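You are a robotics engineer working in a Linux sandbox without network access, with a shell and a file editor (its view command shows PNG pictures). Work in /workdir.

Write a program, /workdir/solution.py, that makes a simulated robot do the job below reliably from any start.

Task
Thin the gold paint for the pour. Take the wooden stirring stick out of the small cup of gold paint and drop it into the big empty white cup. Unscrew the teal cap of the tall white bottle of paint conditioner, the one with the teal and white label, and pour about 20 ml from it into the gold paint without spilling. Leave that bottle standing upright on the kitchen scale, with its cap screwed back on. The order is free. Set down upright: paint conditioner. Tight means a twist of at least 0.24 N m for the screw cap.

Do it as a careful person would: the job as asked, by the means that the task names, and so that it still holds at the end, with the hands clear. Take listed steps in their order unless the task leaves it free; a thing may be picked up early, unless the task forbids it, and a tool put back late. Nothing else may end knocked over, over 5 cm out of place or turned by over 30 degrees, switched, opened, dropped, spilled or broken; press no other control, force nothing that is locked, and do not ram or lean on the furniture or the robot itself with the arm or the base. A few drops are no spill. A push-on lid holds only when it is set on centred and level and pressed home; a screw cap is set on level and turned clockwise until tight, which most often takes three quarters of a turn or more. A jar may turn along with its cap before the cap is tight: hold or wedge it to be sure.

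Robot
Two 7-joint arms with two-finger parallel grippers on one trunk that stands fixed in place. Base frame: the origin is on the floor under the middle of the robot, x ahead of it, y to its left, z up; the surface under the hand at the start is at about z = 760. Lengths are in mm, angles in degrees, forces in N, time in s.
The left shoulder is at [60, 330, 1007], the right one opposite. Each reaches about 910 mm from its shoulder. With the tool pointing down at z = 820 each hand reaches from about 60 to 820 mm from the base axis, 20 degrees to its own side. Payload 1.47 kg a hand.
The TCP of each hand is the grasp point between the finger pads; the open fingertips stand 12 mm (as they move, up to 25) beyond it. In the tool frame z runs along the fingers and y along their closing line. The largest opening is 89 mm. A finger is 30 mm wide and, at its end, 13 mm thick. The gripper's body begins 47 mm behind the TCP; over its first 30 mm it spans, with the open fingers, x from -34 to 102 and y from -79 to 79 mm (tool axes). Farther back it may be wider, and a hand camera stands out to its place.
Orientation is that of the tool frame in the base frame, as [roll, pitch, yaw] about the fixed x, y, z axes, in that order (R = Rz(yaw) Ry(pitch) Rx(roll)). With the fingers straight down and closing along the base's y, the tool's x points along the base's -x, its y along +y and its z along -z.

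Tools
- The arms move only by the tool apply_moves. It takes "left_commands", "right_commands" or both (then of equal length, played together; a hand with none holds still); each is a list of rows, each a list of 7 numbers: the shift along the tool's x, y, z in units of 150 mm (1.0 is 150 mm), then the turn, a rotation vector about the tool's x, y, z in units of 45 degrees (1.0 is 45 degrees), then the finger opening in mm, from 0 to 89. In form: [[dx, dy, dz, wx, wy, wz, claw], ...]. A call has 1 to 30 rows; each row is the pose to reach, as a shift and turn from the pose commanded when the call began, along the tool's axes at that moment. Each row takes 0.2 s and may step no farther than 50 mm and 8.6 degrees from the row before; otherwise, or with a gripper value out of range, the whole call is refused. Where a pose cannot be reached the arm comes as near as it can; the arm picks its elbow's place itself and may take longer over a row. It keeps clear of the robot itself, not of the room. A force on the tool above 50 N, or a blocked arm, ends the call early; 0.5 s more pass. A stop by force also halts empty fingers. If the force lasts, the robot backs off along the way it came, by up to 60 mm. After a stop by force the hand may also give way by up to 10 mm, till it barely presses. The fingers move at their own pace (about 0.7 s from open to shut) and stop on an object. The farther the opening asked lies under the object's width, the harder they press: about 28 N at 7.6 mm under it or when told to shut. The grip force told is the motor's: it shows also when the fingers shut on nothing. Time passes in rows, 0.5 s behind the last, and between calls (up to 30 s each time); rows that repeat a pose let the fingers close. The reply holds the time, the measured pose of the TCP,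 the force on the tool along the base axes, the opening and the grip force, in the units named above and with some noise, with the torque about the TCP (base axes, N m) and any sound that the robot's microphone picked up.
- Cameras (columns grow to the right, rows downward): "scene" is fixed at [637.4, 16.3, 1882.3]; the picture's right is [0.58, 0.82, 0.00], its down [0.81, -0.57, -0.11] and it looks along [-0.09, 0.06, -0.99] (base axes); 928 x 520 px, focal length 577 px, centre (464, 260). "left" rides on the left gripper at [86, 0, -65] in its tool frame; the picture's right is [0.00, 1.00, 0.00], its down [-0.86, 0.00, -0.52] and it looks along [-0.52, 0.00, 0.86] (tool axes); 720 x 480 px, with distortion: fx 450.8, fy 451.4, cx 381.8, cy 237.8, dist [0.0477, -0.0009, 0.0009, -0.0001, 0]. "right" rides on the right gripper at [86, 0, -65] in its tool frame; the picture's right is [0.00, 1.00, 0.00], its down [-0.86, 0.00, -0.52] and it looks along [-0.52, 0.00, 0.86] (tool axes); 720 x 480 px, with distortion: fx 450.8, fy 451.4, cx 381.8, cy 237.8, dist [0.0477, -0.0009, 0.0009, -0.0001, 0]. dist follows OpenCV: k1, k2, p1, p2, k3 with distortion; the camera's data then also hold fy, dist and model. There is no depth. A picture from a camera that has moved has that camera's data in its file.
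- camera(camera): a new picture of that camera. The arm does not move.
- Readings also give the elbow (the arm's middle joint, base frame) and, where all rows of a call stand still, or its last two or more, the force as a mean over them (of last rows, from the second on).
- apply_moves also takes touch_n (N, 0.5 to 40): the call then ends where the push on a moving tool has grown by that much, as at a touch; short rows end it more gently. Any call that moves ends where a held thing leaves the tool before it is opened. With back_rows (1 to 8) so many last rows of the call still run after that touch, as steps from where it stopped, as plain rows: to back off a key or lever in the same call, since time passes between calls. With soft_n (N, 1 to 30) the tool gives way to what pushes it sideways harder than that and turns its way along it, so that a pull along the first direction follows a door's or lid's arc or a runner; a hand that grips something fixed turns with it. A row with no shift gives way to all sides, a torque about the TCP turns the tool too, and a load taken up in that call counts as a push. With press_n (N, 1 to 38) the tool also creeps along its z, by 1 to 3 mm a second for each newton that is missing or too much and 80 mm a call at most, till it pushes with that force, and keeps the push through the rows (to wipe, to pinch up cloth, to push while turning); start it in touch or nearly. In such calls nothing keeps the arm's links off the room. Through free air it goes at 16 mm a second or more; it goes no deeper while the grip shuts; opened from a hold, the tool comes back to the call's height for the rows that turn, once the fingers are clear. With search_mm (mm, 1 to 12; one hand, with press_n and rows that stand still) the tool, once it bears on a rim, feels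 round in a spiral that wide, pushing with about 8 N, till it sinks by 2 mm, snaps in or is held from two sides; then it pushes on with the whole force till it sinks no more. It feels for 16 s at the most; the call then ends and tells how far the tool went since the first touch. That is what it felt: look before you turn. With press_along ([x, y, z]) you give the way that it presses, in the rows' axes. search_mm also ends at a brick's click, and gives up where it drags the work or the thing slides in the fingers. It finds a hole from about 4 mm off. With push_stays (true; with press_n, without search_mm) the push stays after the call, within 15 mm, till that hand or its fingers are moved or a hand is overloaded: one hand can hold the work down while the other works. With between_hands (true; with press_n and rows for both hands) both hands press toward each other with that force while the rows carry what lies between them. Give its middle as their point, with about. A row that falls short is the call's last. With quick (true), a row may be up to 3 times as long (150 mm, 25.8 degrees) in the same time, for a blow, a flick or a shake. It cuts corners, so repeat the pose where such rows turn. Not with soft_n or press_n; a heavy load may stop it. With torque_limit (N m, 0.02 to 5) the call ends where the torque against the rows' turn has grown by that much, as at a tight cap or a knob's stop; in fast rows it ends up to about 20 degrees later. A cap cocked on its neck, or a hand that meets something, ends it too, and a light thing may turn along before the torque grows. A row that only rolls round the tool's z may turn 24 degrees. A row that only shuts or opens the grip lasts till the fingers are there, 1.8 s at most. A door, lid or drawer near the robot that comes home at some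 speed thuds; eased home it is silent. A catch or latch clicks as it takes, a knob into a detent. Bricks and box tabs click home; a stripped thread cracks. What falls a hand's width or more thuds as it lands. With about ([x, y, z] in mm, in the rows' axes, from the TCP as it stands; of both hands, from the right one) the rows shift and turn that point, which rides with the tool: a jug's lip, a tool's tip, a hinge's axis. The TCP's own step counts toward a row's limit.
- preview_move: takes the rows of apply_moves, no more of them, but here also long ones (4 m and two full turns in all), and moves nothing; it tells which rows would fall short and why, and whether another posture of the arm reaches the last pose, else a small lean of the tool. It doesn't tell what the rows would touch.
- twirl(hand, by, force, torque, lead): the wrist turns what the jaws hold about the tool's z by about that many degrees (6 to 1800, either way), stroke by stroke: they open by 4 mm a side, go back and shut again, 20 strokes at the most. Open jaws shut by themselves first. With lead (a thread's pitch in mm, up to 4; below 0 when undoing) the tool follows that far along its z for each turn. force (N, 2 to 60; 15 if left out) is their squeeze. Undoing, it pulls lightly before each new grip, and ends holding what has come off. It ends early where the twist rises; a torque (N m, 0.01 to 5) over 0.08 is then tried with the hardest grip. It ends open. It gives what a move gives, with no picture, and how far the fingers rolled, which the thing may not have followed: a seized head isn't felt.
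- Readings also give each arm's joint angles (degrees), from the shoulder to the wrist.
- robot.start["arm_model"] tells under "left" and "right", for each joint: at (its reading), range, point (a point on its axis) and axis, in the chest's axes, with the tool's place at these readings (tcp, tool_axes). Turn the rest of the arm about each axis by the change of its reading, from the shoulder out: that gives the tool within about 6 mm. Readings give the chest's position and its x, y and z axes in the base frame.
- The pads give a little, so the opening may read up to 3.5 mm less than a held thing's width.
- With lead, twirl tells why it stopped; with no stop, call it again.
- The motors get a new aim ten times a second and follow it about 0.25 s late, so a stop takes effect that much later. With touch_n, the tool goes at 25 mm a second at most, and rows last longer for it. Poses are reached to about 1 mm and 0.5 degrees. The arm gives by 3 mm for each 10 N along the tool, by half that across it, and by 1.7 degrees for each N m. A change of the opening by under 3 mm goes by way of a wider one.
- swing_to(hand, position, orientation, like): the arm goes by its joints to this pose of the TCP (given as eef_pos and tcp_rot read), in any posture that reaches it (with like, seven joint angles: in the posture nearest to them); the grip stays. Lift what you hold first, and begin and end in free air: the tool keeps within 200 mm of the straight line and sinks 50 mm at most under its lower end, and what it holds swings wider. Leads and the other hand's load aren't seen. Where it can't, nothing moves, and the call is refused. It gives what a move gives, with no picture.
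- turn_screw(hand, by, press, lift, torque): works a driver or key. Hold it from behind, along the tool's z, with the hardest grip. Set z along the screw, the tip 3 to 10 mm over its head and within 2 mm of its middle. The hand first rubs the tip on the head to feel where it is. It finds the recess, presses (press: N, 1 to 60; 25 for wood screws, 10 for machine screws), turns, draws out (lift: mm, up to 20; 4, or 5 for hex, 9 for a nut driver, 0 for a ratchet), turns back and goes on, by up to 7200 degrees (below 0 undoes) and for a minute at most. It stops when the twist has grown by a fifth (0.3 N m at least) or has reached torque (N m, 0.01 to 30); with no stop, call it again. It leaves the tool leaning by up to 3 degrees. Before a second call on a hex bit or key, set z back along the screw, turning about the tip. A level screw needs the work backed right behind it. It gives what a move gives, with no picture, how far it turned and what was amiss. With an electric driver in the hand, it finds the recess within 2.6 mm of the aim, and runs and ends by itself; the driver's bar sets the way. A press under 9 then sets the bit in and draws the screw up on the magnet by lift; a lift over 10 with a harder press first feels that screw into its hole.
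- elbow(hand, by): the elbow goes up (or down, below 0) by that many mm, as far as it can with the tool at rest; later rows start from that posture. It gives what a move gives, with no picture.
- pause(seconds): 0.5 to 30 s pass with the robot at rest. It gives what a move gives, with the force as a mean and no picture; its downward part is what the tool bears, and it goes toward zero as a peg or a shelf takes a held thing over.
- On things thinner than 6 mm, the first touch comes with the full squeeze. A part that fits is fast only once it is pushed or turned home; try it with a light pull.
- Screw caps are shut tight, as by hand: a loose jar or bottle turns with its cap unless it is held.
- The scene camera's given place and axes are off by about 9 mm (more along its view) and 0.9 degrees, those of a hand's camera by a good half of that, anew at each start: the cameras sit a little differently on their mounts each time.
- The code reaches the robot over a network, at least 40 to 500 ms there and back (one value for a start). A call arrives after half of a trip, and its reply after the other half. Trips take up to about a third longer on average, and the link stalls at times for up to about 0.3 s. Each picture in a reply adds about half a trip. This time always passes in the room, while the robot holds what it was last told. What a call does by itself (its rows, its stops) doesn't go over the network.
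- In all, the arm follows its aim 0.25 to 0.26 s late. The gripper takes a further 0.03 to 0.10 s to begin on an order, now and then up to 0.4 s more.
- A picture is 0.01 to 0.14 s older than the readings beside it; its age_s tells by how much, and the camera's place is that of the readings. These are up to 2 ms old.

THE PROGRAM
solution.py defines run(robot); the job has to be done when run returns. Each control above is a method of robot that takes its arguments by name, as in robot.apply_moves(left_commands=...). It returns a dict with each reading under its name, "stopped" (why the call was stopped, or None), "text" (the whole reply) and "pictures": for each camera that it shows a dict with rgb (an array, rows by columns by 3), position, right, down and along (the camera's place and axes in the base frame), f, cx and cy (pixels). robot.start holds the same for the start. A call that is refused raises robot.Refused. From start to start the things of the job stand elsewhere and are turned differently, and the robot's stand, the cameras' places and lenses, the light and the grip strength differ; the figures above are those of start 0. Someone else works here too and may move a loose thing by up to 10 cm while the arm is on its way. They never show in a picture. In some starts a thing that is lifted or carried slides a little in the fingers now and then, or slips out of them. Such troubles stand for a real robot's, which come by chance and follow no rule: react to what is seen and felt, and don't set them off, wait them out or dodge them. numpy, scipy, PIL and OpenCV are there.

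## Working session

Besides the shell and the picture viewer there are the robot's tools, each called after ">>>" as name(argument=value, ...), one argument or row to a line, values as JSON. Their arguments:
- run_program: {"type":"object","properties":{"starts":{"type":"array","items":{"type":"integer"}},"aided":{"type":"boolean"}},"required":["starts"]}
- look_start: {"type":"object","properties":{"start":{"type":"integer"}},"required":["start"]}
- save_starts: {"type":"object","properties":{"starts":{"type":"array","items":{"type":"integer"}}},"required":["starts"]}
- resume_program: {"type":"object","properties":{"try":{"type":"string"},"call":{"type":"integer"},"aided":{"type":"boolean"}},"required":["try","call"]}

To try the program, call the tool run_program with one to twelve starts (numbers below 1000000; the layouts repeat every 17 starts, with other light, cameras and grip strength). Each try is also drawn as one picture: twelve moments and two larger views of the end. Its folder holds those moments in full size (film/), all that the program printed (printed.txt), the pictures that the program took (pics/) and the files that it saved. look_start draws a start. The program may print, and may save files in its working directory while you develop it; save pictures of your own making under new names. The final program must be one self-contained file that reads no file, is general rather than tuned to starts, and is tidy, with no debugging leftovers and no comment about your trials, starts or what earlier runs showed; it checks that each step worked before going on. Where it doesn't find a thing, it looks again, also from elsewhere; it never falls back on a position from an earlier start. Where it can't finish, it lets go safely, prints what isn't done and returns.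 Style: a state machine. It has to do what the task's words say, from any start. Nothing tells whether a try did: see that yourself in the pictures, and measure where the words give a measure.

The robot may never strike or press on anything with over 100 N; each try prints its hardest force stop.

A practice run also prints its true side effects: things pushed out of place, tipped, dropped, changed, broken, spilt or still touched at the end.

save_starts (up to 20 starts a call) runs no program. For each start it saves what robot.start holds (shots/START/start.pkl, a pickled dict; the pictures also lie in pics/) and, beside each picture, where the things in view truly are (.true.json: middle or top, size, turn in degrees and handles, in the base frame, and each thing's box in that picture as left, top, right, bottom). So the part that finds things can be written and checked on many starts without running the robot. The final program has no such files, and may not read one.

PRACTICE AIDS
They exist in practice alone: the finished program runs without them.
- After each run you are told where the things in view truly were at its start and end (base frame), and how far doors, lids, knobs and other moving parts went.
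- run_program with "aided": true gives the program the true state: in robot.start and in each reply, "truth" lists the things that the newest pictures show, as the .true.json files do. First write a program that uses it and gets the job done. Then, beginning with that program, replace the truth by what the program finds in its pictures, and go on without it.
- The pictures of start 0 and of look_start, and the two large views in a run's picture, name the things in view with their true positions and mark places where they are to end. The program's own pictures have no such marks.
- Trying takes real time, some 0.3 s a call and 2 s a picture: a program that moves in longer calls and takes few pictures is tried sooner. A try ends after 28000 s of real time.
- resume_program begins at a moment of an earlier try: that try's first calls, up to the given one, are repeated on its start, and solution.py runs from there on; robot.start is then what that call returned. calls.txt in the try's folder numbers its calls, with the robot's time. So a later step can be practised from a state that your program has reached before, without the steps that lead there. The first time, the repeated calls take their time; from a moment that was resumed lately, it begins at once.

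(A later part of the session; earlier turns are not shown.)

>>> resume_program(
  try="015_start102",
  call=82,
)

```text
start 102: the program crashed; ended at 133 s after 14 calls; force stops 0; side effects: none; picture: runs/018_start102/film.png
truly, at the start (base frame, mm): gold stirring stick middle [860.0, 72.0, 852.0], turned -145.0 degrees; big cup middle [385.0, -171.0, 819.0], turned 158.0 degrees; paint conditioner bottle middle [485.0, 176.0, 869.0], turned 9.0 degrees; gold paint cup middle [874.0, 82.0, 829.0], turned -90.0 degrees; kitchen scale pan top [538.0, 20.0, 778.0], turned -90.0 degrees; screw cap middle [485.0, 176.0, 973.0], turned 9.0 degrees; kitchen scale tare button middle [434.0, -35.0, 779.0], slid to -0.0 (shut 0.0, open 2.0)
truly, at the end (base frame, mm): gold stirring stick middle [422.0, -312.0, 761.0], turned 35.0 degrees; big cup middle [385.0, -171.0, 819.0], turned 158.0 degrees; paint conditioner bottle middle [485.0, 176.0, 869.0], turned 9.0 degrees; gold paint cup middle [874.0, 82.0, 829.0], turned -90.0 degrees; kitchen scale pan top [538.0, 20.0, 778.0], turned -90.0 degrees; kitchen scale tare button middle [434.0, -35.0, 779.0], slid to -0.0 (shut 0.0, open 2.0); small cup middle [665.0, -475.0, 789.0], turned -90.0 degrees; black paint cup middle [730.0, -375.0, 789.0], turned -90.0 degrees; kitchen scale middle [520.0, 20.0, 769.0], turned -90.0 degrees; screw cap middle [485.0, 176.0, 973.0], turned 9.0 degrees; silicone oil bottle middle [833.0, -314.0, 829.0], turned -162.0 degrees; screw cap middle [833.0, -314.0, 893.0], turned -162.0 degrees; riser block middle [777.0, -24.0, 772.0], turned -91.0 degrees
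truly, parts that move: kitchen scale tare button slides from 0 (shut) to 2 (open) mm: -0 at the start, -0 to -0 on the way, -0 at the end; gold paint flip lid turns from 0 (shut) to 150 (open) degrees: -0 at the start, -0 to -0 on the way, -0 at the end; hair dryer switch slides from 0 (shut) to 20 (open) mm: -0 at the start, -0 to -0 on the way, -0 at the end
the fingers didn't close on the stick
0 [ 441.8 -294.9  778. ] [ 442.1 -295.2  786. ] [-1.8 -0.4  5.4] 0.0
Traceback (most recent call last):
  File "solution.py", line 1549, in run
    arm.move(arm.position+25*UP,step=8); print('   lifted',arm.reading('opening')); arm.look(); arm.move(arm.position-23*UP,step=8)
    ~~~~~~~~^^^^^^^^^^^^^^^^^^^^^^^^^^^
  File "solution.py", line 732, in move
    return self.follow(self.line((self.position, self.axes), goal, step, step_turn), **({"touch_n": touch} if touch else {}))
           ~~~~~~~~~~~^^^^^^^^^^^^^^^^^^^^^^^^^^^^^^^^^^^^^^^^^^^^^^^^^^^^^^^^^^^^^^^^^^^^^^^^^^^^^^^^^^^^^^^^^^^^^^^^^^^^^^^
  File "solution.py", line 711, in follow
    raise Trouble(f"the {self.hand} arm was stopped ({reply['stopped']})")
<run_path>.Trouble: the right arm was stopped (stopped in row 3 (right hand): the held thing left the tool; the commanded pose is now the measured one)
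```

```bash
cd /workdir/dev; wc -l src/*.py; cat src/a_head.py; cat mk.py; cat ed.py; cat dbg.py
```

```text
   78 src/a_head.py
  505 src/b_vision.py
  239 src/c_arm.py
  690 src/d_job.py
 1512 total
"""Thin the gold paint: stick into the big cup, 20 ml of conditioner, bottle capped on the scale.

Lengths are in mm and angles in degrees, in the robot's base frame unless said otherwise.
"""
import time
import warnings
from collections import Counter

import cv2
import numpy as np
from scipy.optimize import least_squares, minimize
from scipy.spatial.transform import Rotation

# The work place and the things in it.
TABLE = 760.0
TABLE_MIDDLE, TABLE_HALF = np.array([640.0, 0.0]), np.array([380.0, 660.0])
PAN = TABLE + 18
BIG_RIM, BIG_RADIUS = TABLE + 118, 44.0
CANVAS = TABLE + 40
GOLD_RIM, GOLD_RADIUS = CANVAS + 58, 26.0
STICK_LENGTH = 114.0
BOTTLE_RADIUS = 43.0
MOUTH_HEIGHT, MOUTH_RADIUS = 219.0, 13.0
CAP_TOP, CAP_RADIUS, CAP_HEIGHT = 222.0, 17.5, 18.0
THREAD_PITCH = 4.0

UP = np.array([0.0, 0.0, 1.0])


# ---------------------------------------------------------------- geometry

def unit(vector):
    return np.asarray(vector, float) / np.linalg.norm(vector)


def turn(axis, angle):
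    return Rotation.from_rotvec(unit(axis) * angle, degrees=True).as_matrix()


def frame(z, x):
    """The axes with this z and with x as near as can be to the given one."""
    z = unit(z)
    x = unit(x - z * np.dot(x, z))
    return np.column_stack([x, np.cross(z, x), z])


def heading(azimuth, dip=0.0):
    """The direction with this azimuth that points dip degrees below the level."""
    azimuth, dip = np.radians([azimuth, dip])
    return np.array([np.cos(azimuth) * np.cos(dip), np.sin(azimuth) * np.cos(dip), -np.sin(dip)])


def bearing(vector):
    return np.degrees(np.arctan2(vector[1], vector[0]))


def angle_between(a, b):
    return np.degrees(np.arctan2(np.linalg.norm(np.cross(a, b)), np.dot(a, b)))


def at_height(point, z):
    return np.array([point[0], point[1], z], float)


def apart(a, b):
    """The level distance of two points."""
    return float(np.hypot(a[0] - b[0], a[1] - b[1]))


def circle(count, axes=np.eye(3)):
    angles = np.arange(count) * 2 * np.pi / count
    return np.outer(np.cos(angles), axes[:, 0]) + np.outer(np.sin(angles), axes[:, 1])


def pointing(azimuth, dip):
    """Tool axes with the fingers along a heading, closing level, the camera on top."""
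    return frame(heading(azimuth, dip), heading(azimuth, dip - 90))

import glob,sys,os
src=''.join(open(f).read() for f in sorted(glob.glob('/workdir/dev/src/*.py')))
dev=src+open('/workdir/dev/dbg.py').read()
open('/workdir/dev/sol.py','w').write(dev)
final=''.join(l for l in src.splitlines(True) if '#DBG' not in l)
if __name__=='__main__':
    out=final if sys.argv[1]=='final' else dev
    for extra in sys.argv[2:]: out+=open(extra).read()
    compile(out,'solution.py','exec'); open('/workdir/solution.py','w').write(out); print(len(out.splitlines()),'lines')
import re
A,B,C,D=['/workdir/dev/src/'+x for x in('a_head.py','b_vision.py','c_arm.py','d_job.py')]
def sub(f,a,b):
    s=open(f).read(); assert s.count(a)==1,(f,a,s.count(a)); open(f,'w').write(s.replace(a,b))
def method(f,name,new):
    s=open(f).read()
    m=list(re.finditer(r'    def %s\(self.*?(?=\n    def |\n    @|\n    # ----|\n\ndef |\n\nclass |\n\n# ---|\Z)'%name,s,re.S)); assert len(m)==1,name
    open(f,'w').write(s[:m[0].start()]+new+s[m[0].end():])
def function(f,name,new):
    s=open(f).read()
    m=list(re.finditer(r'^def %s\(.*?(?=\n\n\S|\Z)'%name,s,re.S|re.M)); assert len(m)==1,name
    open(f,'w').write(s[:m[0].start()]+new+s[m[0].end():])

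# ---- development only
import time as _time
_T0=_time.time()
np.set_printoptions(precision=1,suppress=True,linewidth=200)
def note(*a):
    with open('log.txt','a') as f: print(*a,file=f)
def log(*a):
    note(*a)
    if a and str(a[0]).startswith(('stop V','after V','grams','lying','pinch','loose','SAB','felt')): print(*a,flush=True)
def log_reply(arm,control,r):
    h=arm.hand
    with open('moves.txt','a') as f: f.write('%6.1f %5.0f %s %s %s %s F%s op %.1f %.0f q%s\n'%(r['time_s'],_time.time()-_T0,h[0],'cam' if r.get('pictures') else 'call',r[h+'_eef_pos'],r[h+'_tcp_rot'],r[h+'_force'],r[h+'_opening'],r[h+'_grip_force'],np.round(r[h+'_joint angles']).astype(int).tolist()))
    if r.get('pictures'): return
    for l in r['text'].split('\n'):
        if l.strip() and not any(k in l for k in('_eef_pos','_tcp_rot','t_force','_ft_torque','_opening','_grip_force','_joint angles','_elbow','chest ','time_s','joints allow','mean force','changed by as much','strokes:')): note('   >> %.1f'%r['time_s'],l[:200])
```

```bash
cd /workdir/dev; cat src/b_vision.py
```

```text
# ---------------------------------------------------------------- pictures

class View:
    """One white-balanced picture with the geometry of the camera that took it."""

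    def __init__(self, picture, mount=np.zeros(6)):
        rgb = np.asarray(picture["rgb"], np.float32)
        pixels = rgb[::4, ::4].reshape(-1, 3)
        pale = pixels[(pixels.min(1) > 0.7 * pixels.max(1)) & (pixels.sum(1) >= np.median(pixels.sum(1)))]
        white = np.median(pale, axis=0) if len(pale) else np.full(3, 190.0)
        self.rgb = rgb * (190 / np.maximum(white, 1)).astype(np.float32)
        self.grey = self.rgb.mean(2)
        self.focal = np.array([picture["f"], picture.get("fy", picture["f"])], float)
        self.centre = np.array([picture["cx"], picture["cy"]], float)
        self.dist = np.array(picture.get("dist", np.zeros(5)), float)
        self.given = (np.array(picture["position"], float),
                      np.column_stack([picture["right"], picture["down"], picture["along"]]))
        self.remount(mount)

    def remount(self, mount):
        """Correct the camera's given pose by a shift and a turn in its own axes."""
        origin, axes = self.given
        self.origin = origin + axes @ mount[:3]
        self.axes = axes @ Rotation.from_rotvec(mount[3:], degrees=True).as_matrix()

    def project(self, points):
        local = (np.asarray(points, float) - self.origin) @ self.axes
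        depth = np.maximum(local[..., 2], 1.0)
        x, y = np.clip(local[..., 0] / depth, -3, 3), np.clip(local[..., 1] / depth, -3, 3)
        k1, k2, p1, p2, k3 = self.dist
        r2 = x * x + y * y
        gain = 1 + r2 * (k1 + r2 * (k2 + r2 * k3))
        bent = np.stack([x * gain + 2 * p1 * x * y + p2 * (r2 + 2 * x * x),
                         y * gain + p1 * (r2 + 2 * y * y) + 2 * p2 * x * y], -1)
        return bent * self.focal + self.centre

    def rays(self, pixels):
        flat = (np.asarray(pixels, float).reshape(-1, 1, 2) - self.centre) / self.focal
        flat = cv2.undistortPoints(flat, np.eye(3), self.dist).reshape(-1, 2)
        rays = np.column_stack([flat, np.ones(len(flat))]) @ self.axes.T
        return rays.reshape(np.shape(pixels)[:-1] + (3,))

    def on_level(self, pixels, z):
        rays = self.rays(pixels)
        return self.origin + rays * ((z - self.origin[2]) / rays[..., 2:])

    def pixel_size(self, point):
        return float(np.linalg.norm(point - self.origin) / self.focal[0])

    def sample(self, points, image=None):
        """The picture's values at a grid of points in space; zero outside the picture."""
        at = self.project(points).astype(np.float32)
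        return cv2.remap(self.grey if image is None else image, at[..., 0], at[..., 1], cv2.INTER_LINEAR)


def level_grid(near, reach, z, step):
    """Points on a level plane, x along the rows: round a point, or else over the whole table."""
    middle, half = (TABLE_MIDDLE, TABLE_HALF) if near is None else (near, (reach, reach))
    x, y = np.meshgrid(middle[0] + np.arange(-half[0], half[0] + step, step),
                       middle[1] + np.arange(-half[1], half[1] + step, step), indexing="ij")
    return np.stack([x, y, np.full_like(x, z)], -1)


def shifted(plan, offset):
    """A plan's values at an offset, in cells, from each of its cells."""
    return cv2.warpAffine(plan, np.float32([[1, 0, -offset[1]], [0, 1, -offset[0]]]), plan.shape[::-1])


def within(point, near, reach):
    if near is None:
        return bool(np.all(np.abs(point[:2] - TABLE_MIDDLE) < TABLE_HALF))
    return apart(point, near) < reach


def mount_error(views):
    """How a hand camera really sits, from the marks on the table in several of its views."""
    sift = cv2.SIFT_create(2500, contrastThreshold=0.012)
    marks = []
    for view in views:
        view.remount(np.zeros(6))
        points, looks = sift.detectAndCompute(np.clip(view.grey, 0, 255).astype(np.uint8), None)
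        if len(points) > 20:
            marks.append((view, np.array([point.pt for point in points]), looks))
    pairs = []
    for k, (one, spots, looks) in enumerate(marks):
        for other, other_spots, other_looks in marks[:k]:
            same = np.array([(a.queryIdx, a.trainIdx) for a, b in cv2.BFMatcher().knnMatch(looks, other_looks, k=2)
                             if a.distance < 0.8 * b.distance], int).reshape(-1, 2)
            if len(same):
                a, b = spots[same[:, 0]], other_spots[same[:, 1]]
                close = np.linalg.norm(one.on_level(a, TABLE) - other.on_level(b, TABLE), axis=1) < 40
                if close.any():
                    pairs.append((one, a[close], other, b[close]))
    if len(pairs) < 3:
        return None

    def misses(mount):
        for view in views:
            view.remount(mount)
        gaps = [(one.on_level(a, TABLE) - other.on_level(b, TABLE))[:, :2].ravel() for one, a, other, b in pairs]
        return np.concatenate(gaps + [mount / [10, 10, 10, 1, 1, 1]])

    mount = np.zeros(6)
    for scale in (4.0, 1.5, 0.6):
        mount = least_squares(misses, mount, loss="cauchy", f_scale=scale, x_scale=[1, 1, 1, 0.1, 0.1, 0.1]).x
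    agreeing = np.linalg.norm(misses(mount).reshape(-1, 2), axis=1) < 1.2
    return mount if agreeing.sum() > 80 else None


# ---------------------------------------------------------------- finding things

OUTLINE = circle(36)[:, :2].T


def teal(view, glare=False):
    """Teal pixels; with glare, also the paler ones that a shiny cap shows from close by."""
    red, green, blue = cv2.split(cv2.GaussianBlur(view.rgb, (0, 0), 1.5 if glare else 0.7))
    strong = (red < (0.87 if glare else 0.74) * green) & (green - red > 8)
    if glare:
        strong |= (green - red > 7) & (blue - red > 11) & (green < 120)
    return strong & (green < 160) & (blue > 0.88 * green) & (blue < 1.35 * green)


def gold(view):
    red, green, blue = cv2.split(cv2.GaussianBlur(view.rgb, (0, 0), 0.7))
    return (blue < 0.62 * red) & (red - blue > 22) & (green > 0.62 * red) & (green < 0.97 * red)


def blobs(mask, least):
    """Each patch of a mask as (middle, how far it reaches in each outline direction, area)."""
    for contour in cv2.findContours(mask.astype(np.uint8), cv2.RETR_EXTERNAL, cv2.CHAIN_APPROX_SIMPLE)[0]:
        area = cv2.contourArea(contour)
        if area >= least:
            points = contour[:, 0].astype(float)
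            yield (points.min(0) + points.max(0)) / 2, (points @ OUTLINE).max(0) + 0.4, area


def fit_outline(patches, shape, guess, prior=lambda numbers: []):
    """Fit the convex outline of shape(numbers) to (view, extent) patches: the numbers, the miss in pixels."""
    def misses(numbers):
        points, blur = shape(numbers[:-1]), numbers[-1]
        gaps = [(view.project(points) @ OUTLINE).max(0) - extent - blur for view, extent in patches]
        return np.concatenate(gaps + [prior(numbers), [blur - 0.5]])

    numbers = np.append(guess, 0.5)
    for loss in ("soft_l1", "cauchy"):
        numbers = least_squares(misses, numbers, loss=loss, max_nfev=40).x
    return numbers[:-1], float(np.percentile(np.abs(misses(numbers)), 75) + 0.25 * abs(numbers[-1] - 0.5))


def find_round(view, mask, shape, z, near, reach, slack):
    """The place at height z where a shape best fills a patch of the mask, or None."""
    best, best_miss = None, slack
    radius = np.ptp(shape[:, 0]) / 2
    for middle, extent, area in blobs(mask, 25):
        guess = view.on_level(middle, z + shape[:, 2].mean())
        size = radius / view.pixel_size(guess)
        if not within(guess, near, reach) or not 0.45 < area / (np.pi * size ** 2) < 3:
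            continue
        place, miss = fit_outline([(view, extent)], lambda xy: shape + at_height(xy, z), guess[:2])
        if miss / (size + 8) < best_miss:
            best, best_miss = at_height(place, z), miss / (size + 8)
    find_round.miss = best_miss  #DBG
    return best


def cap_shape(axes=np.eye(3)):
    """The cap's two edges, about the middle of its top."""
    edge = circle(48, axes) * CAP_RADIUS
    return np.vstack([edge, edge - axes[:, 2] * CAP_HEIGHT])


def find_cap(view, near=None, reach=150, top=TABLE + CAP_TOP):
    for glare in (False, True):
        place = find_round(view, teal(view, glare), cap_shape(), top, near, reach, 0.06)
        if place is not None:
            return place
    return None


def fit_cap(view, near):
    """The middle of the top of a cap that is seen from close by, with its height taken from its size."""
    patches = list(blobs(teal(view, glare=True), 300))
    if not patches:
        return None
    middle, extent, _ = min(patches, key=lambda patch: np.linalg.norm(patch[0] - view.project(near)))
    return fit_outline([(view, extent)], lambda place: cap_shape() + place, view.on_level(middle, near[2]))[0]


def shows_hollow(view, top):
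    """Whether a cap lies upside down: its middle is then much darker than its edge."""
    edge, middle = (np.median(view.sample(top + circle(40)[None] * radius)) for radius in (CAP_RADIUS - 1.5, 11))
    shows_hollow.d = middle / edge  #DBG
    return middle < 0.62 * edge


def find_gold_cup(view, near=None, reach=150):
    """The middle of the rim of the small cup that is gold inside."""
    mask = cv2.morphologyEx(gold(view).astype(np.uint8), cv2.MORPH_CLOSE, np.ones((3, 3), np.uint8))
    return find_round(view, mask, circle(48) * (GOLD_RADIUS - 1.5), GOLD_RIM, near, reach, 0.09)


def find_big_cup(view, near=None, reach=150):
    """The middle of the big cup's rim: a light ring with a darker inside."""
    step = 2.0
    grid = level_grid(near, reach + BIG_RADIUS + 10, BIG_RIM, step)
    blur = max(0.5, 1.0 / view.pixel_size(grid.mean((0, 1))))
    plan = view.sample(grid, cv2.GaussianBlur(view.grey, (0, 0), blur))
    margin = int((BIG_RADIUS + 10) / step)
    inner, score = np.s_[margin:-margin, margin:-margin], 0
    for way in circle(40):
        rim, inside, deep, outside = (shifted(plan, way * (BIG_RADIUS + d) / step)[inner] for d in (0, -5.5, -14, 6))
        score = score + (np.tanh((rim - inside) / 6) + 0.5 * np.tanh((rim - deep) / 14)
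                         + 0.5 * np.tanh((rim - outside) / 6)) * (deep > 25) / 80
    best = np.unravel_index(np.argmax(score), score.shape)
    find_big_cup.score = score  #DBG
    return grid[inner][best] if score[best] > 0.64 else None


def scale_pattern(x, y):
    """How light the scale is at these places from its display's middle; x leads to the pan."""
    edge = np.hypot(np.maximum(np.abs(x - 86) - 94, 0), np.maximum(np.abs(y) - 69, 0)) - 16
    shade = np.where(edge < 0, 1.0, 0.8 + 0.013 * np.minimum(edge, 12))
    shade[(np.abs(x) < 12) & (np.abs(y) < 30)] = 0.66
    shade[np.hypot(x, y + 55) < 9] = 0.35
    return shade.astype(np.float32)


def likeness(a, b):
    a, b = a - a.mean(), b - b.mean()
    return float((a * b).sum() / np.sqrt((a * a).sum() * (b * b).sum() + 1e-6))


def on_scale(scale, x, y):
    """Points on the scale's top; a scale is (x and y of its display, azimuth towards its pan)."""
    return (at_height(scale, PAN) + np.multiply.outer(x, heading(scale[2]))
            + np.multiply.outer(y, heading(scale[2] + 90)))


def fit_display(view, scale):
    """Refine a scale's place by its display and button; None if they aren't there."""
    x, y = np.meshgrid(np.arange(-19, 19.1, 0.5), np.arange(-72, 37.1, 0.5), indexing="ij")
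    sharp = max(1.0, view.pixel_size(at_height(scale, PAN)))
    inked = (np.abs(x) < 11) & (np.abs(y) < 26) | (np.hypot(x, y + 55) < 6)
    for blur in (3.0, sharp):
        pattern = cv2.GaussianBlur(scale_pattern(x, y), (0, 0), blur / 0.5)

        def unlike(place):
            seen = cv2.GaussianBlur(view.sample(on_scale(place, x, y)), (0, 0), blur / 0.6)
            keep = ~inked if blur < 1.5 else np.ones_like(inked)
            return -likeness(seen[keep], pattern[keep])

        start = scale + np.vstack([np.zeros(3), blur * np.eye(3)])
        fit = minimize(unlike, scale, method="Nelder-Mead", options={"initial_simplex": start, "xatol": 0.05, "fatol": 1})
        scale = fit.x
    fit_display.score = -fit.fun  #DBG
    return scale if fit.fun < -0.7 else None


def find_scale(view, near=None, reach=150):
    step, half = 2.5, 28
    grid = level_grid(near, reach + half * step, PAN, step)
    plan = view.sample(grid, cv2.GaussianBlur(view.grey, (0, 0), max(0.5, 1.2 / view.pixel_size(grid.mean((0, 1))))))
    plan[::2, ::2] += 4  # blank parts of the plan would match anything
    x, y = np.meshgrid(*[np.arange(-half, half + 1) * step] * 2, indexing="ij")
    matches = []
    for azimuth in range(-180, 180, 10):
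        cos, sin = heading(azimuth)[:2]
        pattern = cv2.GaussianBlur(scale_pattern(x * cos + y * sin + 20, y * cos - x * sin - 15), (0, 0), 0.8)
        score = cv2.matchTemplate(plan, pattern, cv2.TM_CCOEFF_NORMED)
        row, column = np.unravel_index(np.argmax(score), score.shape)
        display = on_scale(np.append(grid[row + half, column + half, :2], azimuth), -20, 15)
        matches.append((score[row, column], np.append(display[:2], azimuth)))
    matches.sort(key=lambda match: -match[0])
    find_scale.m = [m[0] for m in matches[:6]]  #DBG
    for _, guess in matches[:3]:
        scale = fit_display(view, guess)
        if scale is not None:
            return scale
    return None


DIGITS = """
    ...    |     ..    |    ....   |    ...    |       ..  |  ........ |     ...   |  .......  |    ....   |     ..    |
   ++##+.  |   .+##.   |  .+####+. |  .+####+. |     .+#+. | .+######+.|   .+###+  | +########+|  .+####+. |  .+###+.  |
  +##+###. |  .####+   | .+######+ | .#######+ |     +###+ | .###+++++.|  +######+ | +########+| .###++##+.| .###+###. |
 .##+..+#+.| .+#+##+   | +##+..+##.| +##...+##.|    .####. | .##.      | .##+..+#+.|       .##.| +##.  +##.| +##. .+#+.|
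 .##.  .##.| .+..##+   | .++   .##.| .+.   .##.|   .+#+##+ | .##.      | +#+.   .. |       +#+ | +##.  .##.|.+#+   .##.|
 +#+.  .##+|    .##+   |       +##.|       +##.|   +#+.##. | .##.....  | +#+. ..   |      .##. | .##.  +##.|.+#+   .##+|
 +#+   .##+|    .##+   |      .##+.|    ..+##+ |  .#+..##. | .#######. |.+#+++#++. |     .##+  | .+#+++##+ |.+#+.  .##+|
 +#+   .+#+|    .##+   |     .+##. |    +###+  | .+#. .##. | .###++###.|.####+###+ |     +##.  |  .#####+. | +##+..+##+|
 +#+   .+#+|    .##+   |    .###.  |    .+###+ | +#+  .##. | .+..  .##+|.###. .+##.|    .##+   | .+#+.++#+.| .+#######+|
.+#+   .##+|    .##+   |   .##+.   |       +##.|.##....##+.|       .+#+|.+#+   .##.|    +##.   | +#+.  .##+|  .++++.##+|
.+#+.  .##.|    .##+   |  .##+.    |  .    .##+|.#########+|        +#+|.+#+   .##+|    ##+    |.+#+   .+#+|       .##.|
 .##.  .##.|    .+#+   | .##+.     |.+#+   .##+|.++++++###+| .++   .##+| +#+.  .##.|   .##+    |.+#+   .##+| ...   +##.|
 .+#+..+#+ |  ...##+...| +##+......| +##+..+##.|      .##+ | +##+..+##.| .##+..+##.|   +##.    | +##. .+##.| .##+..##+ |
  .#####+. | .+#######+|.+########+| .+######+ |      .+#. | .+######+ |  +######. |   +##.    | .+##++##+.| .+#####+. |
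   .++++.  | .++++++++.| +++++++++.|  .+++++.  |       ++. |  ..++++.  |   .++++.  |   .++     |  .+++++.  |  .+++++.  |
"""


def read_display(view, scale):
    """The grams that the scale shows, if it plainly shows three digits."""
    x, y = np.meshgrid(np.arange(12, -12, -0.25), np.arange(30, -30, -0.25), indexing="ij")
    face = view.sample(on_scale(scale, x, y))
    rows = [row.split("|") for row in DIGITS.strip("\n").split("\n")]
    glyphs = [cv2.resize(np.float32([[-" .+#".index(mark) for mark in row[digit]] for row in rows]), None, fx=4, fy=4)
              for digit in range(10)]
    grams = 0
    for left in (11, 55, 100):
        cell = face[3:75, left:left + 55]
        scores = [cv2.matchTemplate(cell, glyph, cv2.TM_CCOEFF_NORMED).max() for glyph in glyphs]
        read_display.d = getattr(read_display, "d", [])[-2:] + [np.sort(scores)[-2:].round(2).tolist()]  #DBG
        if max(scores) < 0.85:
            return None
        grams = 10 * grams + int(np.argmax(scores))
    return grams


def find_cap_from_below(view, near):
    """The foot of the capped bottle, roughly, from its cap as seen from below its shoulder."""
    places = []
    for middle, extent, area in blobs(teal(view, glare=True), 120):
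        if unit(view.rays(middle))[2] > 0.3:
            front = view.on_level(middle, near[2] + CAP_TOP - 11)
            place = at_height(front + 13 * heading(bearing(front - view.origin)), near[2])
            if apart(place, near) < 150 and 15 < (extent[0] + extent[18]) * view.pixel_size(front) < 42:
                places.append((area, place))
    return max(places, key=lambda place: place[0])[1] if places else None


def find_bottle_sides(view, guess):
    """The foot of the bottle's axis, from its two upright edges, within a few mm of a guess."""
    distance, ahead = apart(guess, view.origin), bearing(guess - view.origin)
    azimuths = ahead + np.arange(-40, 40, 0.05)
    ring = np.column_stack([np.cos(np.radians(azimuths)), np.sin(np.radians(azimuths)), 0 * azimuths])
    heights = np.linspace(view.origin[2] + 0.1 * distance, guess[2] + 135, 60)
    wall = at_height(view.origin, 0) + ring * distance + heights[:, None, None] * UP
    colours = cv2.GaussianBlur(view.sample(wall, view.rgb), (0, 0), sigmaX=2, sigmaY=1)
    change = np.roll(colours, -2, 1) - np.roll(colours, 2, 1)
    edges = np.log1p(np.linalg.norm(change, axis=2) / 2).mean(0)

    def outermost(at, outwards):
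        return np.interp(at, azimuths, edges) - 0.7 * np.interp(at + 0.45 * outwards, azimuths, edges)

    way, far = np.meshgrid(ahead + np.arange(-3, 3, 0.025), distance + np.arange(-12, 12, 0.25))
    half = np.degrees(np.arcsin(np.minimum(BOTTLE_RADIUS / far, 1)))
    one, other = outermost(way - half, -1), outermost(way + half, 1)
    best = np.unravel_index(np.argmax(one + other - ((far - distance) / 12) ** 2), way.shape)
    find_bottle_sides.d = edges, guess, one[best], other[best]  #DBG
    if min(one[best], other[best]) < 0.4:
        return None
    return at_height(view.origin + far[best] * heading(way[best]), guess[2])


def band_edge(view, position, axes):
    """How far below the hand the teal band on the held bottle ends; None if that is out of sight."""
    depths = np.arange(84, 40, -0.25)
    ways = np.array([axes @ turn([1, 0, 0], side) @ -UP for side in range(-16, 17)])
    red = view.sample(position + ways * BOTTLE_RADIUS + depths[:, None, None] * axes[:, 0], view.rgb)[..., 0]
    edge = np.median(np.argmax(red > 0.55 * np.percentile(red, 90), axis=0))
    return float(depths[int(edge)]) if edge > 3 else None


def wood(view, around):
    """Bare wood: warmer than the white things round a point, paler than the paint."""
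    white = np.median(view.sample(level_grid(around, 70, around[2], 4), view.rgb).reshape(-1, 3), axis=0)
    red, green, blue = cv2.split(cv2.GaussianBlur(view.rgb / np.maximum(white, 1), (0, 0), 0.8))
    mask = (blue < 0.89 * red) & (blue > 0.63 * red) & (green < red) & (green > 0.85 * red) & (red > 0.45)
    size = int(np.clip(3.0 / view.pixel_size(around), 2, 9))
    return cv2.morphologyEx(mask.astype(np.uint8), cv2.MORPH_OPEN,
                            cv2.getStructuringElement(cv2.MORPH_ELLIPSE, (size | 1, size | 1)))


def stick_shape(numbers):
    """The bare part of the stick: its top, the azimuth that it leans to, its slope and its length."""
    along, across = heading(numbers[3], -numbers[4]), heading(numbers[3] + 90)
    plate = [(0, 0), (0.5, 2), (0.5, -2), (2, 4), (2, -4), (5, 5), (5, -5), (numbers[5], 5), (numbers[5], -5)]
    face = np.array([numbers[:3] - along * down + across * side for down, side in plate])
    return np.vstack([face + np.cross(along, across), face - np.cross(along, across)])


def find_stick(views, cup):
    """The top of the stick that leans in the gold cup, and the direction up along it; or None."""
    patches, leans = [], []
    for view in views:
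        near = [(area, extent, view.on_level(middle, cup[2] + 20)) for middle, extent, area in blobs(wood(view, cup), 120)]
        near = [patch for patch in near if apart(patch[2], cup) < 60]
        if not near:
            return None
        _, extent, middle = max(near, key=lambda patch: patch[0])
        patches.append((view, extent))
        leans.append(middle - cup)
    lean = bearing(np.mean(leans, axis=0))

    def rests_on_rim(numbers):
        along = heading(numbers[3], -numbers[4])
        contact = numbers[:3] - along * (numbers[2] - cup[2]) / along[2]
        return [apart(contact, cup) - (GOLD_RADIUS - 2), (numbers[4] - 56) / 4]

    guess = np.append(cup + 48 * heading(lean) + 41 * UP, [lean, 56, 55])
    numbers, miss = fit_outline(patches, stick_shape, guess, rests_on_rim)
    find_stick.d = numbers, miss  #DBG
    return (numbers[:3], heading(numbers[3], -numbers[4])) if miss < 3 else None


def find_lying_stick(view, near=None, reach=60, before=None):
    """A warm bar that wasn't in the view before: its middle and the way to its bare end; or None."""
    step = 2.0
    grid = level_grid(near, reach + STICK_LENGTH / 2, PAN, step)

    def warmth(seen):
        red, _, blue = cv2.split(cv2.GaussianBlur(seen.rgb, (0, 0), max(0.5, 1.2 / seen.pixel_size(grid.mean((0, 1))))))
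        return seen.sample(grid, np.clip((red - blue) / (red + 20), 0, 1))

    plan = warmth(view) - (0 if before is None else warmth(before))
    best, best_score = None, 0.55
    find_lying_stick.s = 0  #DBG
    for azimuth in range(0, 180, 4):
        along, across = heading(azimuth) / step, heading(azimuth + 90) / step
        ridge = np.tanh((plan - np.maximum(shifted(plan, 10 * across), shifted(plan, -10 * across))) / 0.06)
        score = sum(shifted(ridge, far * along) for far in np.linspace(-52, 52, 14)) / 14
        cell = np.unravel_index(np.argmax(score), score.shape)
        find_lying_stick.s = max(find_lying_stick.s, score[cell])  #DBG
        if score[cell] > best_score:
            painted = sum(np.sign(far) * shifted(plan, far * along)[cell] for far in (-45, -35, -25, 25, 35, 45))
            best, best_score = (grid[cell], heading(azimuth + 180 * (painted > 0))), score[cell]
    return best


def gold_wall_radius(z):
    return GOLD_RADIUS - 0.5 - 0.13 * (GOLD_RIM - z)


def gold_volume(low, high):
    """The ml between two levels in the gold cup."""
    return np.pi * gold_wall_radius((low + high) / 2) ** 2 * (high - low) / 1000


def far_wall(view, cup):
    """The inside of the gold cup's far wall, unrolled: heights from the top down, and colours."""
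    heights = np.arange(GOLD_RIM - 3, CANVAS + 18, -0.25)
    ways = np.array([heading(bearing(cup - view.origin) + side) for side in np.arange(-70, 70.1)])
    wall = at_height(cup, 0) + ways * gold_wall_radius(heights)[:, None, None] + heights[:, None, None] * UP
    return heights, view.sample(wall, view.rgb)


def paint_level(view, cup):
    """The height at which the dark wall ends and the lighter paint begins."""
    heights, colours = far_wall(view, cup)
    light = np.log(cv2.GaussianBlur(colours[..., 0] + colours[..., 1], (0, 0), 2) + 10)
    rise = np.clip(light[10:] - light[:-10], -0.1, 0.3)
    rise = cv2.GaussianBlur(rise.mean(1), (0, 0), 2).ravel()
    paint_level.d = heights[5:-5], rise  #DBG
    return float(heights[5 + np.argmax(rise)])


def stream_width(view, cup):
    """How many mm of the far wall's top the white stream hides."""
    _, colours = far_wall(view, cup)
    blue = colours[8:28, :, 2]
    wall = np.median(blue, axis=1, keepdims=True)
    cover = np.clip((blue - wall - 12) / 100, 0, 1)
    return float(cover.sum(1).mean() * np.radians(GOLD_RADIUS))


def find_mouth(view, near, axis, spans, least=0.7):
    """The middle of the bottle's open mouth, a dark hole in a light lip, within near +- each of the spans."""
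    ring = circle(40, frame(axis, np.cross(axis, view.origin - near)))
    image = cv2.GaussianBlur(view.grey, (0, 0), 0.7)
    for share in (1.0, 0.12, 0.03):
        steps = np.meshgrid(*[np.linspace(-1, 1, count) for count in (31, 31, 7)[:len(spans)]])
        places = near + np.stack(steps, -1).reshape(-1, len(spans)) @ (np.array(spans) * share)
        lip, hole, deep = (view.sample(places[:, None] + ring * (MOUTH_RADIUS + d), image) for d in (0.6, -1.0, -3.0))
        score = (np.tanh((lip - hole) / 25) + np.tanh((lip - deep) / 40)).mean(1) / 2
        near = places[np.argmax(score)]
    find_mouth.s = score.max()  #DBG
    return near if score.max() > least else None


def find_held_cap(view, position, axes):
    """The cap between the fingers: the middle of its top and its axis, in the tool's axes; or None."""
    def cap_axes(numbers):
        return Rotation.from_rotvec([0, numbers[3], 0], degrees=True).as_matrix() @ frame(-UP, np.array([1.0, 0, 0]))

    def shape(numbers):
        return position + (numbers[:3] + cap_shape(cap_axes(numbers))) @ axes.T

    patches = [patch for patch in blobs(teal(view, glare=True), 4000) if np.linalg.norm(patch[0] - view.project(position)) < 110]
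    if not patches:
        return None
    extent = max(patches, key=lambda patch: patch[2])[1]
    numbers, miss = fit_outline([(view, extent)], shape, np.array([0, 0, -3.0, 0]), lambda numbers: [numbers[3] / 4])
    find_held_cap.d = numbers, miss  #DBG
    return (numbers[:3], cap_axes(numbers)[:, 2]) if miss < 5 else None


def holds_stick(view, rim):
    """Whether wood or paint shows inside the big cup."""
    inside = view.sample(rim + circle(240) * np.linspace(1, BIG_RADIUS - 5, 40)[:, None, None], view.rgb)
    red, blue = inside[..., 0], inside[..., 2]
    warm = (blue < 0.84 * red) & (red - blue > 12)
    holds_stick.d = warm.mean()  #DBG
    return warm.mean() > 0.003
```

```bash
cd /workdir/dev; cat src/c_arm.py
```

```text
# ---------------------------------------------------------------- the arms

CAMERA_PLACE, CAMERA_LEAN = np.array([86.0, 0.0, -65.0]), 31.1
OPEN = 89.0
CLEAR = TABLE + 320  # a tool at this height passes over everything
FROM_ABOVE, FROM_THE_SIDE = (0, 20, 15, 90, 0, 70, 0), (0, 0, -30, 140, 90, 100, 10)
NARROWEST = {"stick": 0.8, "cap": 30.0, "bottle": 81.0}


class Trouble(Exception):
    """A step didn't work."""


class Lost(Trouble):
    """A thing isn't in the fingers, or where it was put."""

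    def __init__(self, thing, how="slipped out of the fingers"):
        super().__init__(f"the {thing} {how}")
        self.thing = thing


def viewing(target, azimuth, dip, distance, above_middle=0.0):
    """The tool's pose from which its camera sees the target along a heading."""
    axes = pointing(azimuth, dip + above_middle - CAMERA_LEAN)
    return target - heading(azimuth, dip) * distance - axes @ CAMERA_PLACE, axes


class Linkage:
    """An arm's joints, to choose postures and to tell what is in reach."""

    def __init__(self, start, hand):
        model = start["arm_model"][hand]
        chest, chest_axes = np.array(start["chest position"]), np.array(start["chest axes"])
        self.zero = np.array(model["at"])
        self.low, self.high = np.array(model["range"]).T
        self.points = np.array(model["point"]) @ chest_axes + chest
        self.axes = np.array(model["axis"]) @ chest_axes
        self.tool = np.array(model["tcp"]) @ chest_axes + chest, (np.array(model["tool_axes"]) @ chest_axes).T

    def forward(self, joints):
        spin, shift, points, axes = np.eye(3), np.zeros(3), [], []
        for point, axis, angle in zip(self.points, self.axes, joints - self.zero):
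            points.append(spin @ point + shift)
            axes.append(spin @ axis)
            step = turn(axis, angle)
            shift, spin = shift + spin @ (point - step @ point), spin @ step
        return spin @ self.tool[0] + shift, spin @ self.tool[1], np.array(points), np.array(axes)

    def solve(self, position, axes, like):
        """Joint angles near the given ones that reach a pose with some room to spare, or None."""
        joints = np.array(like, float)
        low, high = np.maximum(self.low + 5, [-180, -180, -180, 25, -180, -180, -180]), self.high - 5
        for _ in range(120):
            at, at_axes, points, hinges = self.forward(joints)
            miss = np.append((position - at) / 300, Rotation.from_matrix(axes @ at_axes.T).as_rotvec())
            if np.linalg.norm(miss) < 2e-3:
                return joints
            slopes = np.vstack([np.cross(hinges, at - points).T / 300, hinges.T])
            step = slopes.T @ np.linalg.solve(slopes @ slopes.T + 1e-3 * np.eye(6), miss)
            joints = np.clip(joints + np.degrees(step) * min(1, 0.3 / np.abs(step).max()), low, high)
        return None


class Arm:
    """One arm with its gripper and camera. Both arms share the newest readings."""

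    def __init__(self, robot, hand, readings):
        self.robot, self.hand, self.readings = robot, hand, readings
        self.side = 1 if hand == "left" else -1
        self.linkage = Linkage(robot.start, hand)
        self.shoulder = self.linkage.points[0]
        self.mount = np.zeros(6)
        self.claw = OPEN
        self.load = None

    def reading(self, name):
        return np.array(self.readings[f"{self.hand}_{name}"], float)

    @property
    def position(self):
        return self.reading("eef_pos")

    @property
    def axes(self):
        return Rotation.from_euler("xyz", self.reading("tcp_rot"), degrees=True).as_matrix()

    def outwards(self, point):
        return bearing(point - self.shoulder)

    def call(self, control, **arguments):
        try:
            reply = control(**arguments)
        except self.robot.Refused as refusal:
            raise Trouble(f"the robot refused a move ({refusal})") from refusal
        self.readings.update(reply)
        log_reply(self, control, reply)  #DBG
        return reply

    def check_load(self, gone=False):
        if self.load and (gone or self.reading("opening") < NARROWEST[self.load]):
            thing, self.load = self.load, None
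            raise Lost(thing)

    def rest(self, seconds=0.5):
        self.call(self.robot.pause, seconds=seconds)
        self.check_load()

    def look(self, settle=True):
        if settle:
            self.rest()
        return View(self.robot.camera(camera=self.hand)["pictures"][self.hand], self.mount)

    def follow(self, poses, **options):
        """Pass through the poses, one a row. Gives True if a touch that was asked for ended it."""
        origin, axes = self.position, self.axes
        for first in range(0, len(poses), 30):
            part = poses[first:first + 30]
            rows = [[*(axes.T @ (point - origin) / 150).tolist(),
                     *(Rotation.from_matrix(axes.T @ spin).as_rotvec(degrees=True) / 45).tolist(), self.claw]
                    for point, spin in part]
            reply = self.call(self.robot.apply_moves, **{f"{self.hand}_commands": rows}, **options)
            self.check_load("left the tool" in str(reply["stopped"]))
            if reply["stopped"]:
                if "touch_n" in options:
                    return True
                raise Trouble(f"the {self.hand} arm was stopped ({reply['stopped']})")
            origin, axes = part[-1]
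        if np.linalg.norm(self.position - origin) > 15 or angle_between(self.axes[:, 2], axes[:, 2]) > 6:
            raise Trouble(f"the {self.hand} arm fell short of a pose")
        return False

    def line(self, start, end, step, step_turn):
        """Poses along a straight line. A long roll goes the way that the wrist has room for."""
        (origin, axes), (position, goal) = start, end
        lean = angle_between(axes[:, 2], goal[:, 2])
        hinge = np.cross(axes[:, 2], goal[:, 2]) if lean > 1e-3 else UP
        roll = bearing(((turn(hinge, lean) @ axes).T @ goal)[:, 0])
        wrist = -self.side * self.reading("joint angles")[6]
        if abs(wrist + roll) > 165 and abs(roll) > 20:
            roll = min(roll, roll - 360 * np.sign(roll), key=lambda way: abs(wrist + way))
        count = int(max(1, np.ceil(np.linalg.norm(position - origin) / step), np.ceil(np.hypot(lean, roll) / step_turn)))
        return [(origin + (position - origin) * share, turn(hinge, lean * share) @ axes @ turn(UP, roll * share))
                for share in np.arange(1, count + 1) / count]

    def move(self, position, axes=None, step=35, step_turn=7, touch=None):
        goal = np.asarray(position, float), self.axes if axes is None else axes
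        return self.follow(self.line((self.position, self.axes), goal, step, step_turn), **({"touch_n": touch} if touch else {}))

    def place(self, position, axes, step=20, tolerance=0.6):
        """Move, and take out what is left of the error."""
        self.move(position, axes, step)
        for _ in range(3):
            self.rest()
            if np.linalg.norm(self.position - position) < tolerance:
                break
            self.move(position, axes)

    def rise(self, height=CLEAR):
        if self.position[2] < height - 10:
            self.move(at_height(self.position, height))

    def posture(self, position, axes, like=FROM_ABOVE):
        like = np.array(like, float)
        if like[2] > 0:
            like[0] = -self.side * self.outwards(position) - 10
        return self.linkage.solve(position, axes, like)

    def first_in_reach(self, poses):
        for position, axes in poses:
            if self.posture(position, axes) is not None:
                return position, axes
        raise Trouble(f"a place is out of the {self.hand} arm's reach")

    def swing(self, position, axes, like=FROM_ABOVE):
        """Go to a pose high over the table, in a posture that leaves the joints room."""
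        self.rise()
        joints = self.posture(position, axes, like)
        angles = Rotation.from_matrix(axes).as_euler("xyz", degrees=True)
        try:
            reply = self.call(self.robot.swing_to, hand=self.hand, position=position.tolist(), orientation=angles.tolist(),
                              **({} if joints is None else {"like": joints.tolist()}))
        except Trouble:
            self.move(position, axes)
            return
        self.check_load()
        if reply["stopped"]:
            raise Trouble(f"the {self.hand} arm was stopped ({reply['stopped']})")

    def travel(self, position, axes, step=35):
        """Go up, across and down to a pose."""
        self.rise()
        self.move(at_height(position, max(position[2], CLEAR)), axes, step)
        if position[2] < CLEAR:
            self.move(position, axes, step)

    def open(self, width=OPEN):
        self.claw, self.load = width, None
        self.follow([(self.position, self.axes)])

    def grip(self, thing, least, most, **options):
        self.claw = 0.0
        self.follow([(self.position, self.axes)] * (8 if options else 2), **options)
        if not least < self.reading("opening") < most:
            raise Trouble(f"the fingers didn't close on the {thing}")
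        self.load = thing

    def feel_in(self):
        """Feel round, pressing lightly, until the held cap sinks onto what it bears on."""
        self.call(self.robot.apply_moves, **{f"{self.hand}_commands": [[0, 0, 0, 0, 0, 0, self.claw]] * 4},
                  press_n=8, search_mm=4)
        self.check_load()

    def twirl(self, degrees, torque):
        """Turn the cap between the fingers; gives why it stopped and how far it went."""
        self.load = None
        reply = self.call(self.robot.twirl, hand=self.hand, by=degrees, force=30, torque=torque,
                          lead=float(np.copysign(THREAD_PITCH, degrees)))
        self.claw = 0.0 if self.reading("grip_force") > 3 else float(self.reading("opening"))
        return str(reply["stopped"] or "")

    def park(self):
        self.swing(np.array([330.0, 480.0 * self.side, CLEAR + 40]), pointing(-30 * self.side, 90))

    def calibrate(self):
        """Find how the camera sits, from views of the table that are turned against each other."""
        views = [View(self.robot.start["pictures"][self.hand])]
        for middle in ((520, 260), (600, 180)):
            target = np.array([middle[0], middle[1] * self.side, TABLE])
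            for azimuth, dip in ((170, 121), (110, 121), (45, 96)):
                self.swing(*viewing(target, -self.side * azimuth, dip, 420 / np.sin(np.radians(dip))))
                views.append(self.look())
            mount = mount_error(views)
            if mount is not None:
                self.mount = mount
                log("mount", self.hand, mount.round(3).tolist())  #DBG
                return
        raise Trouble(f"the {self.hand} camera couldn't be calibrated")
```

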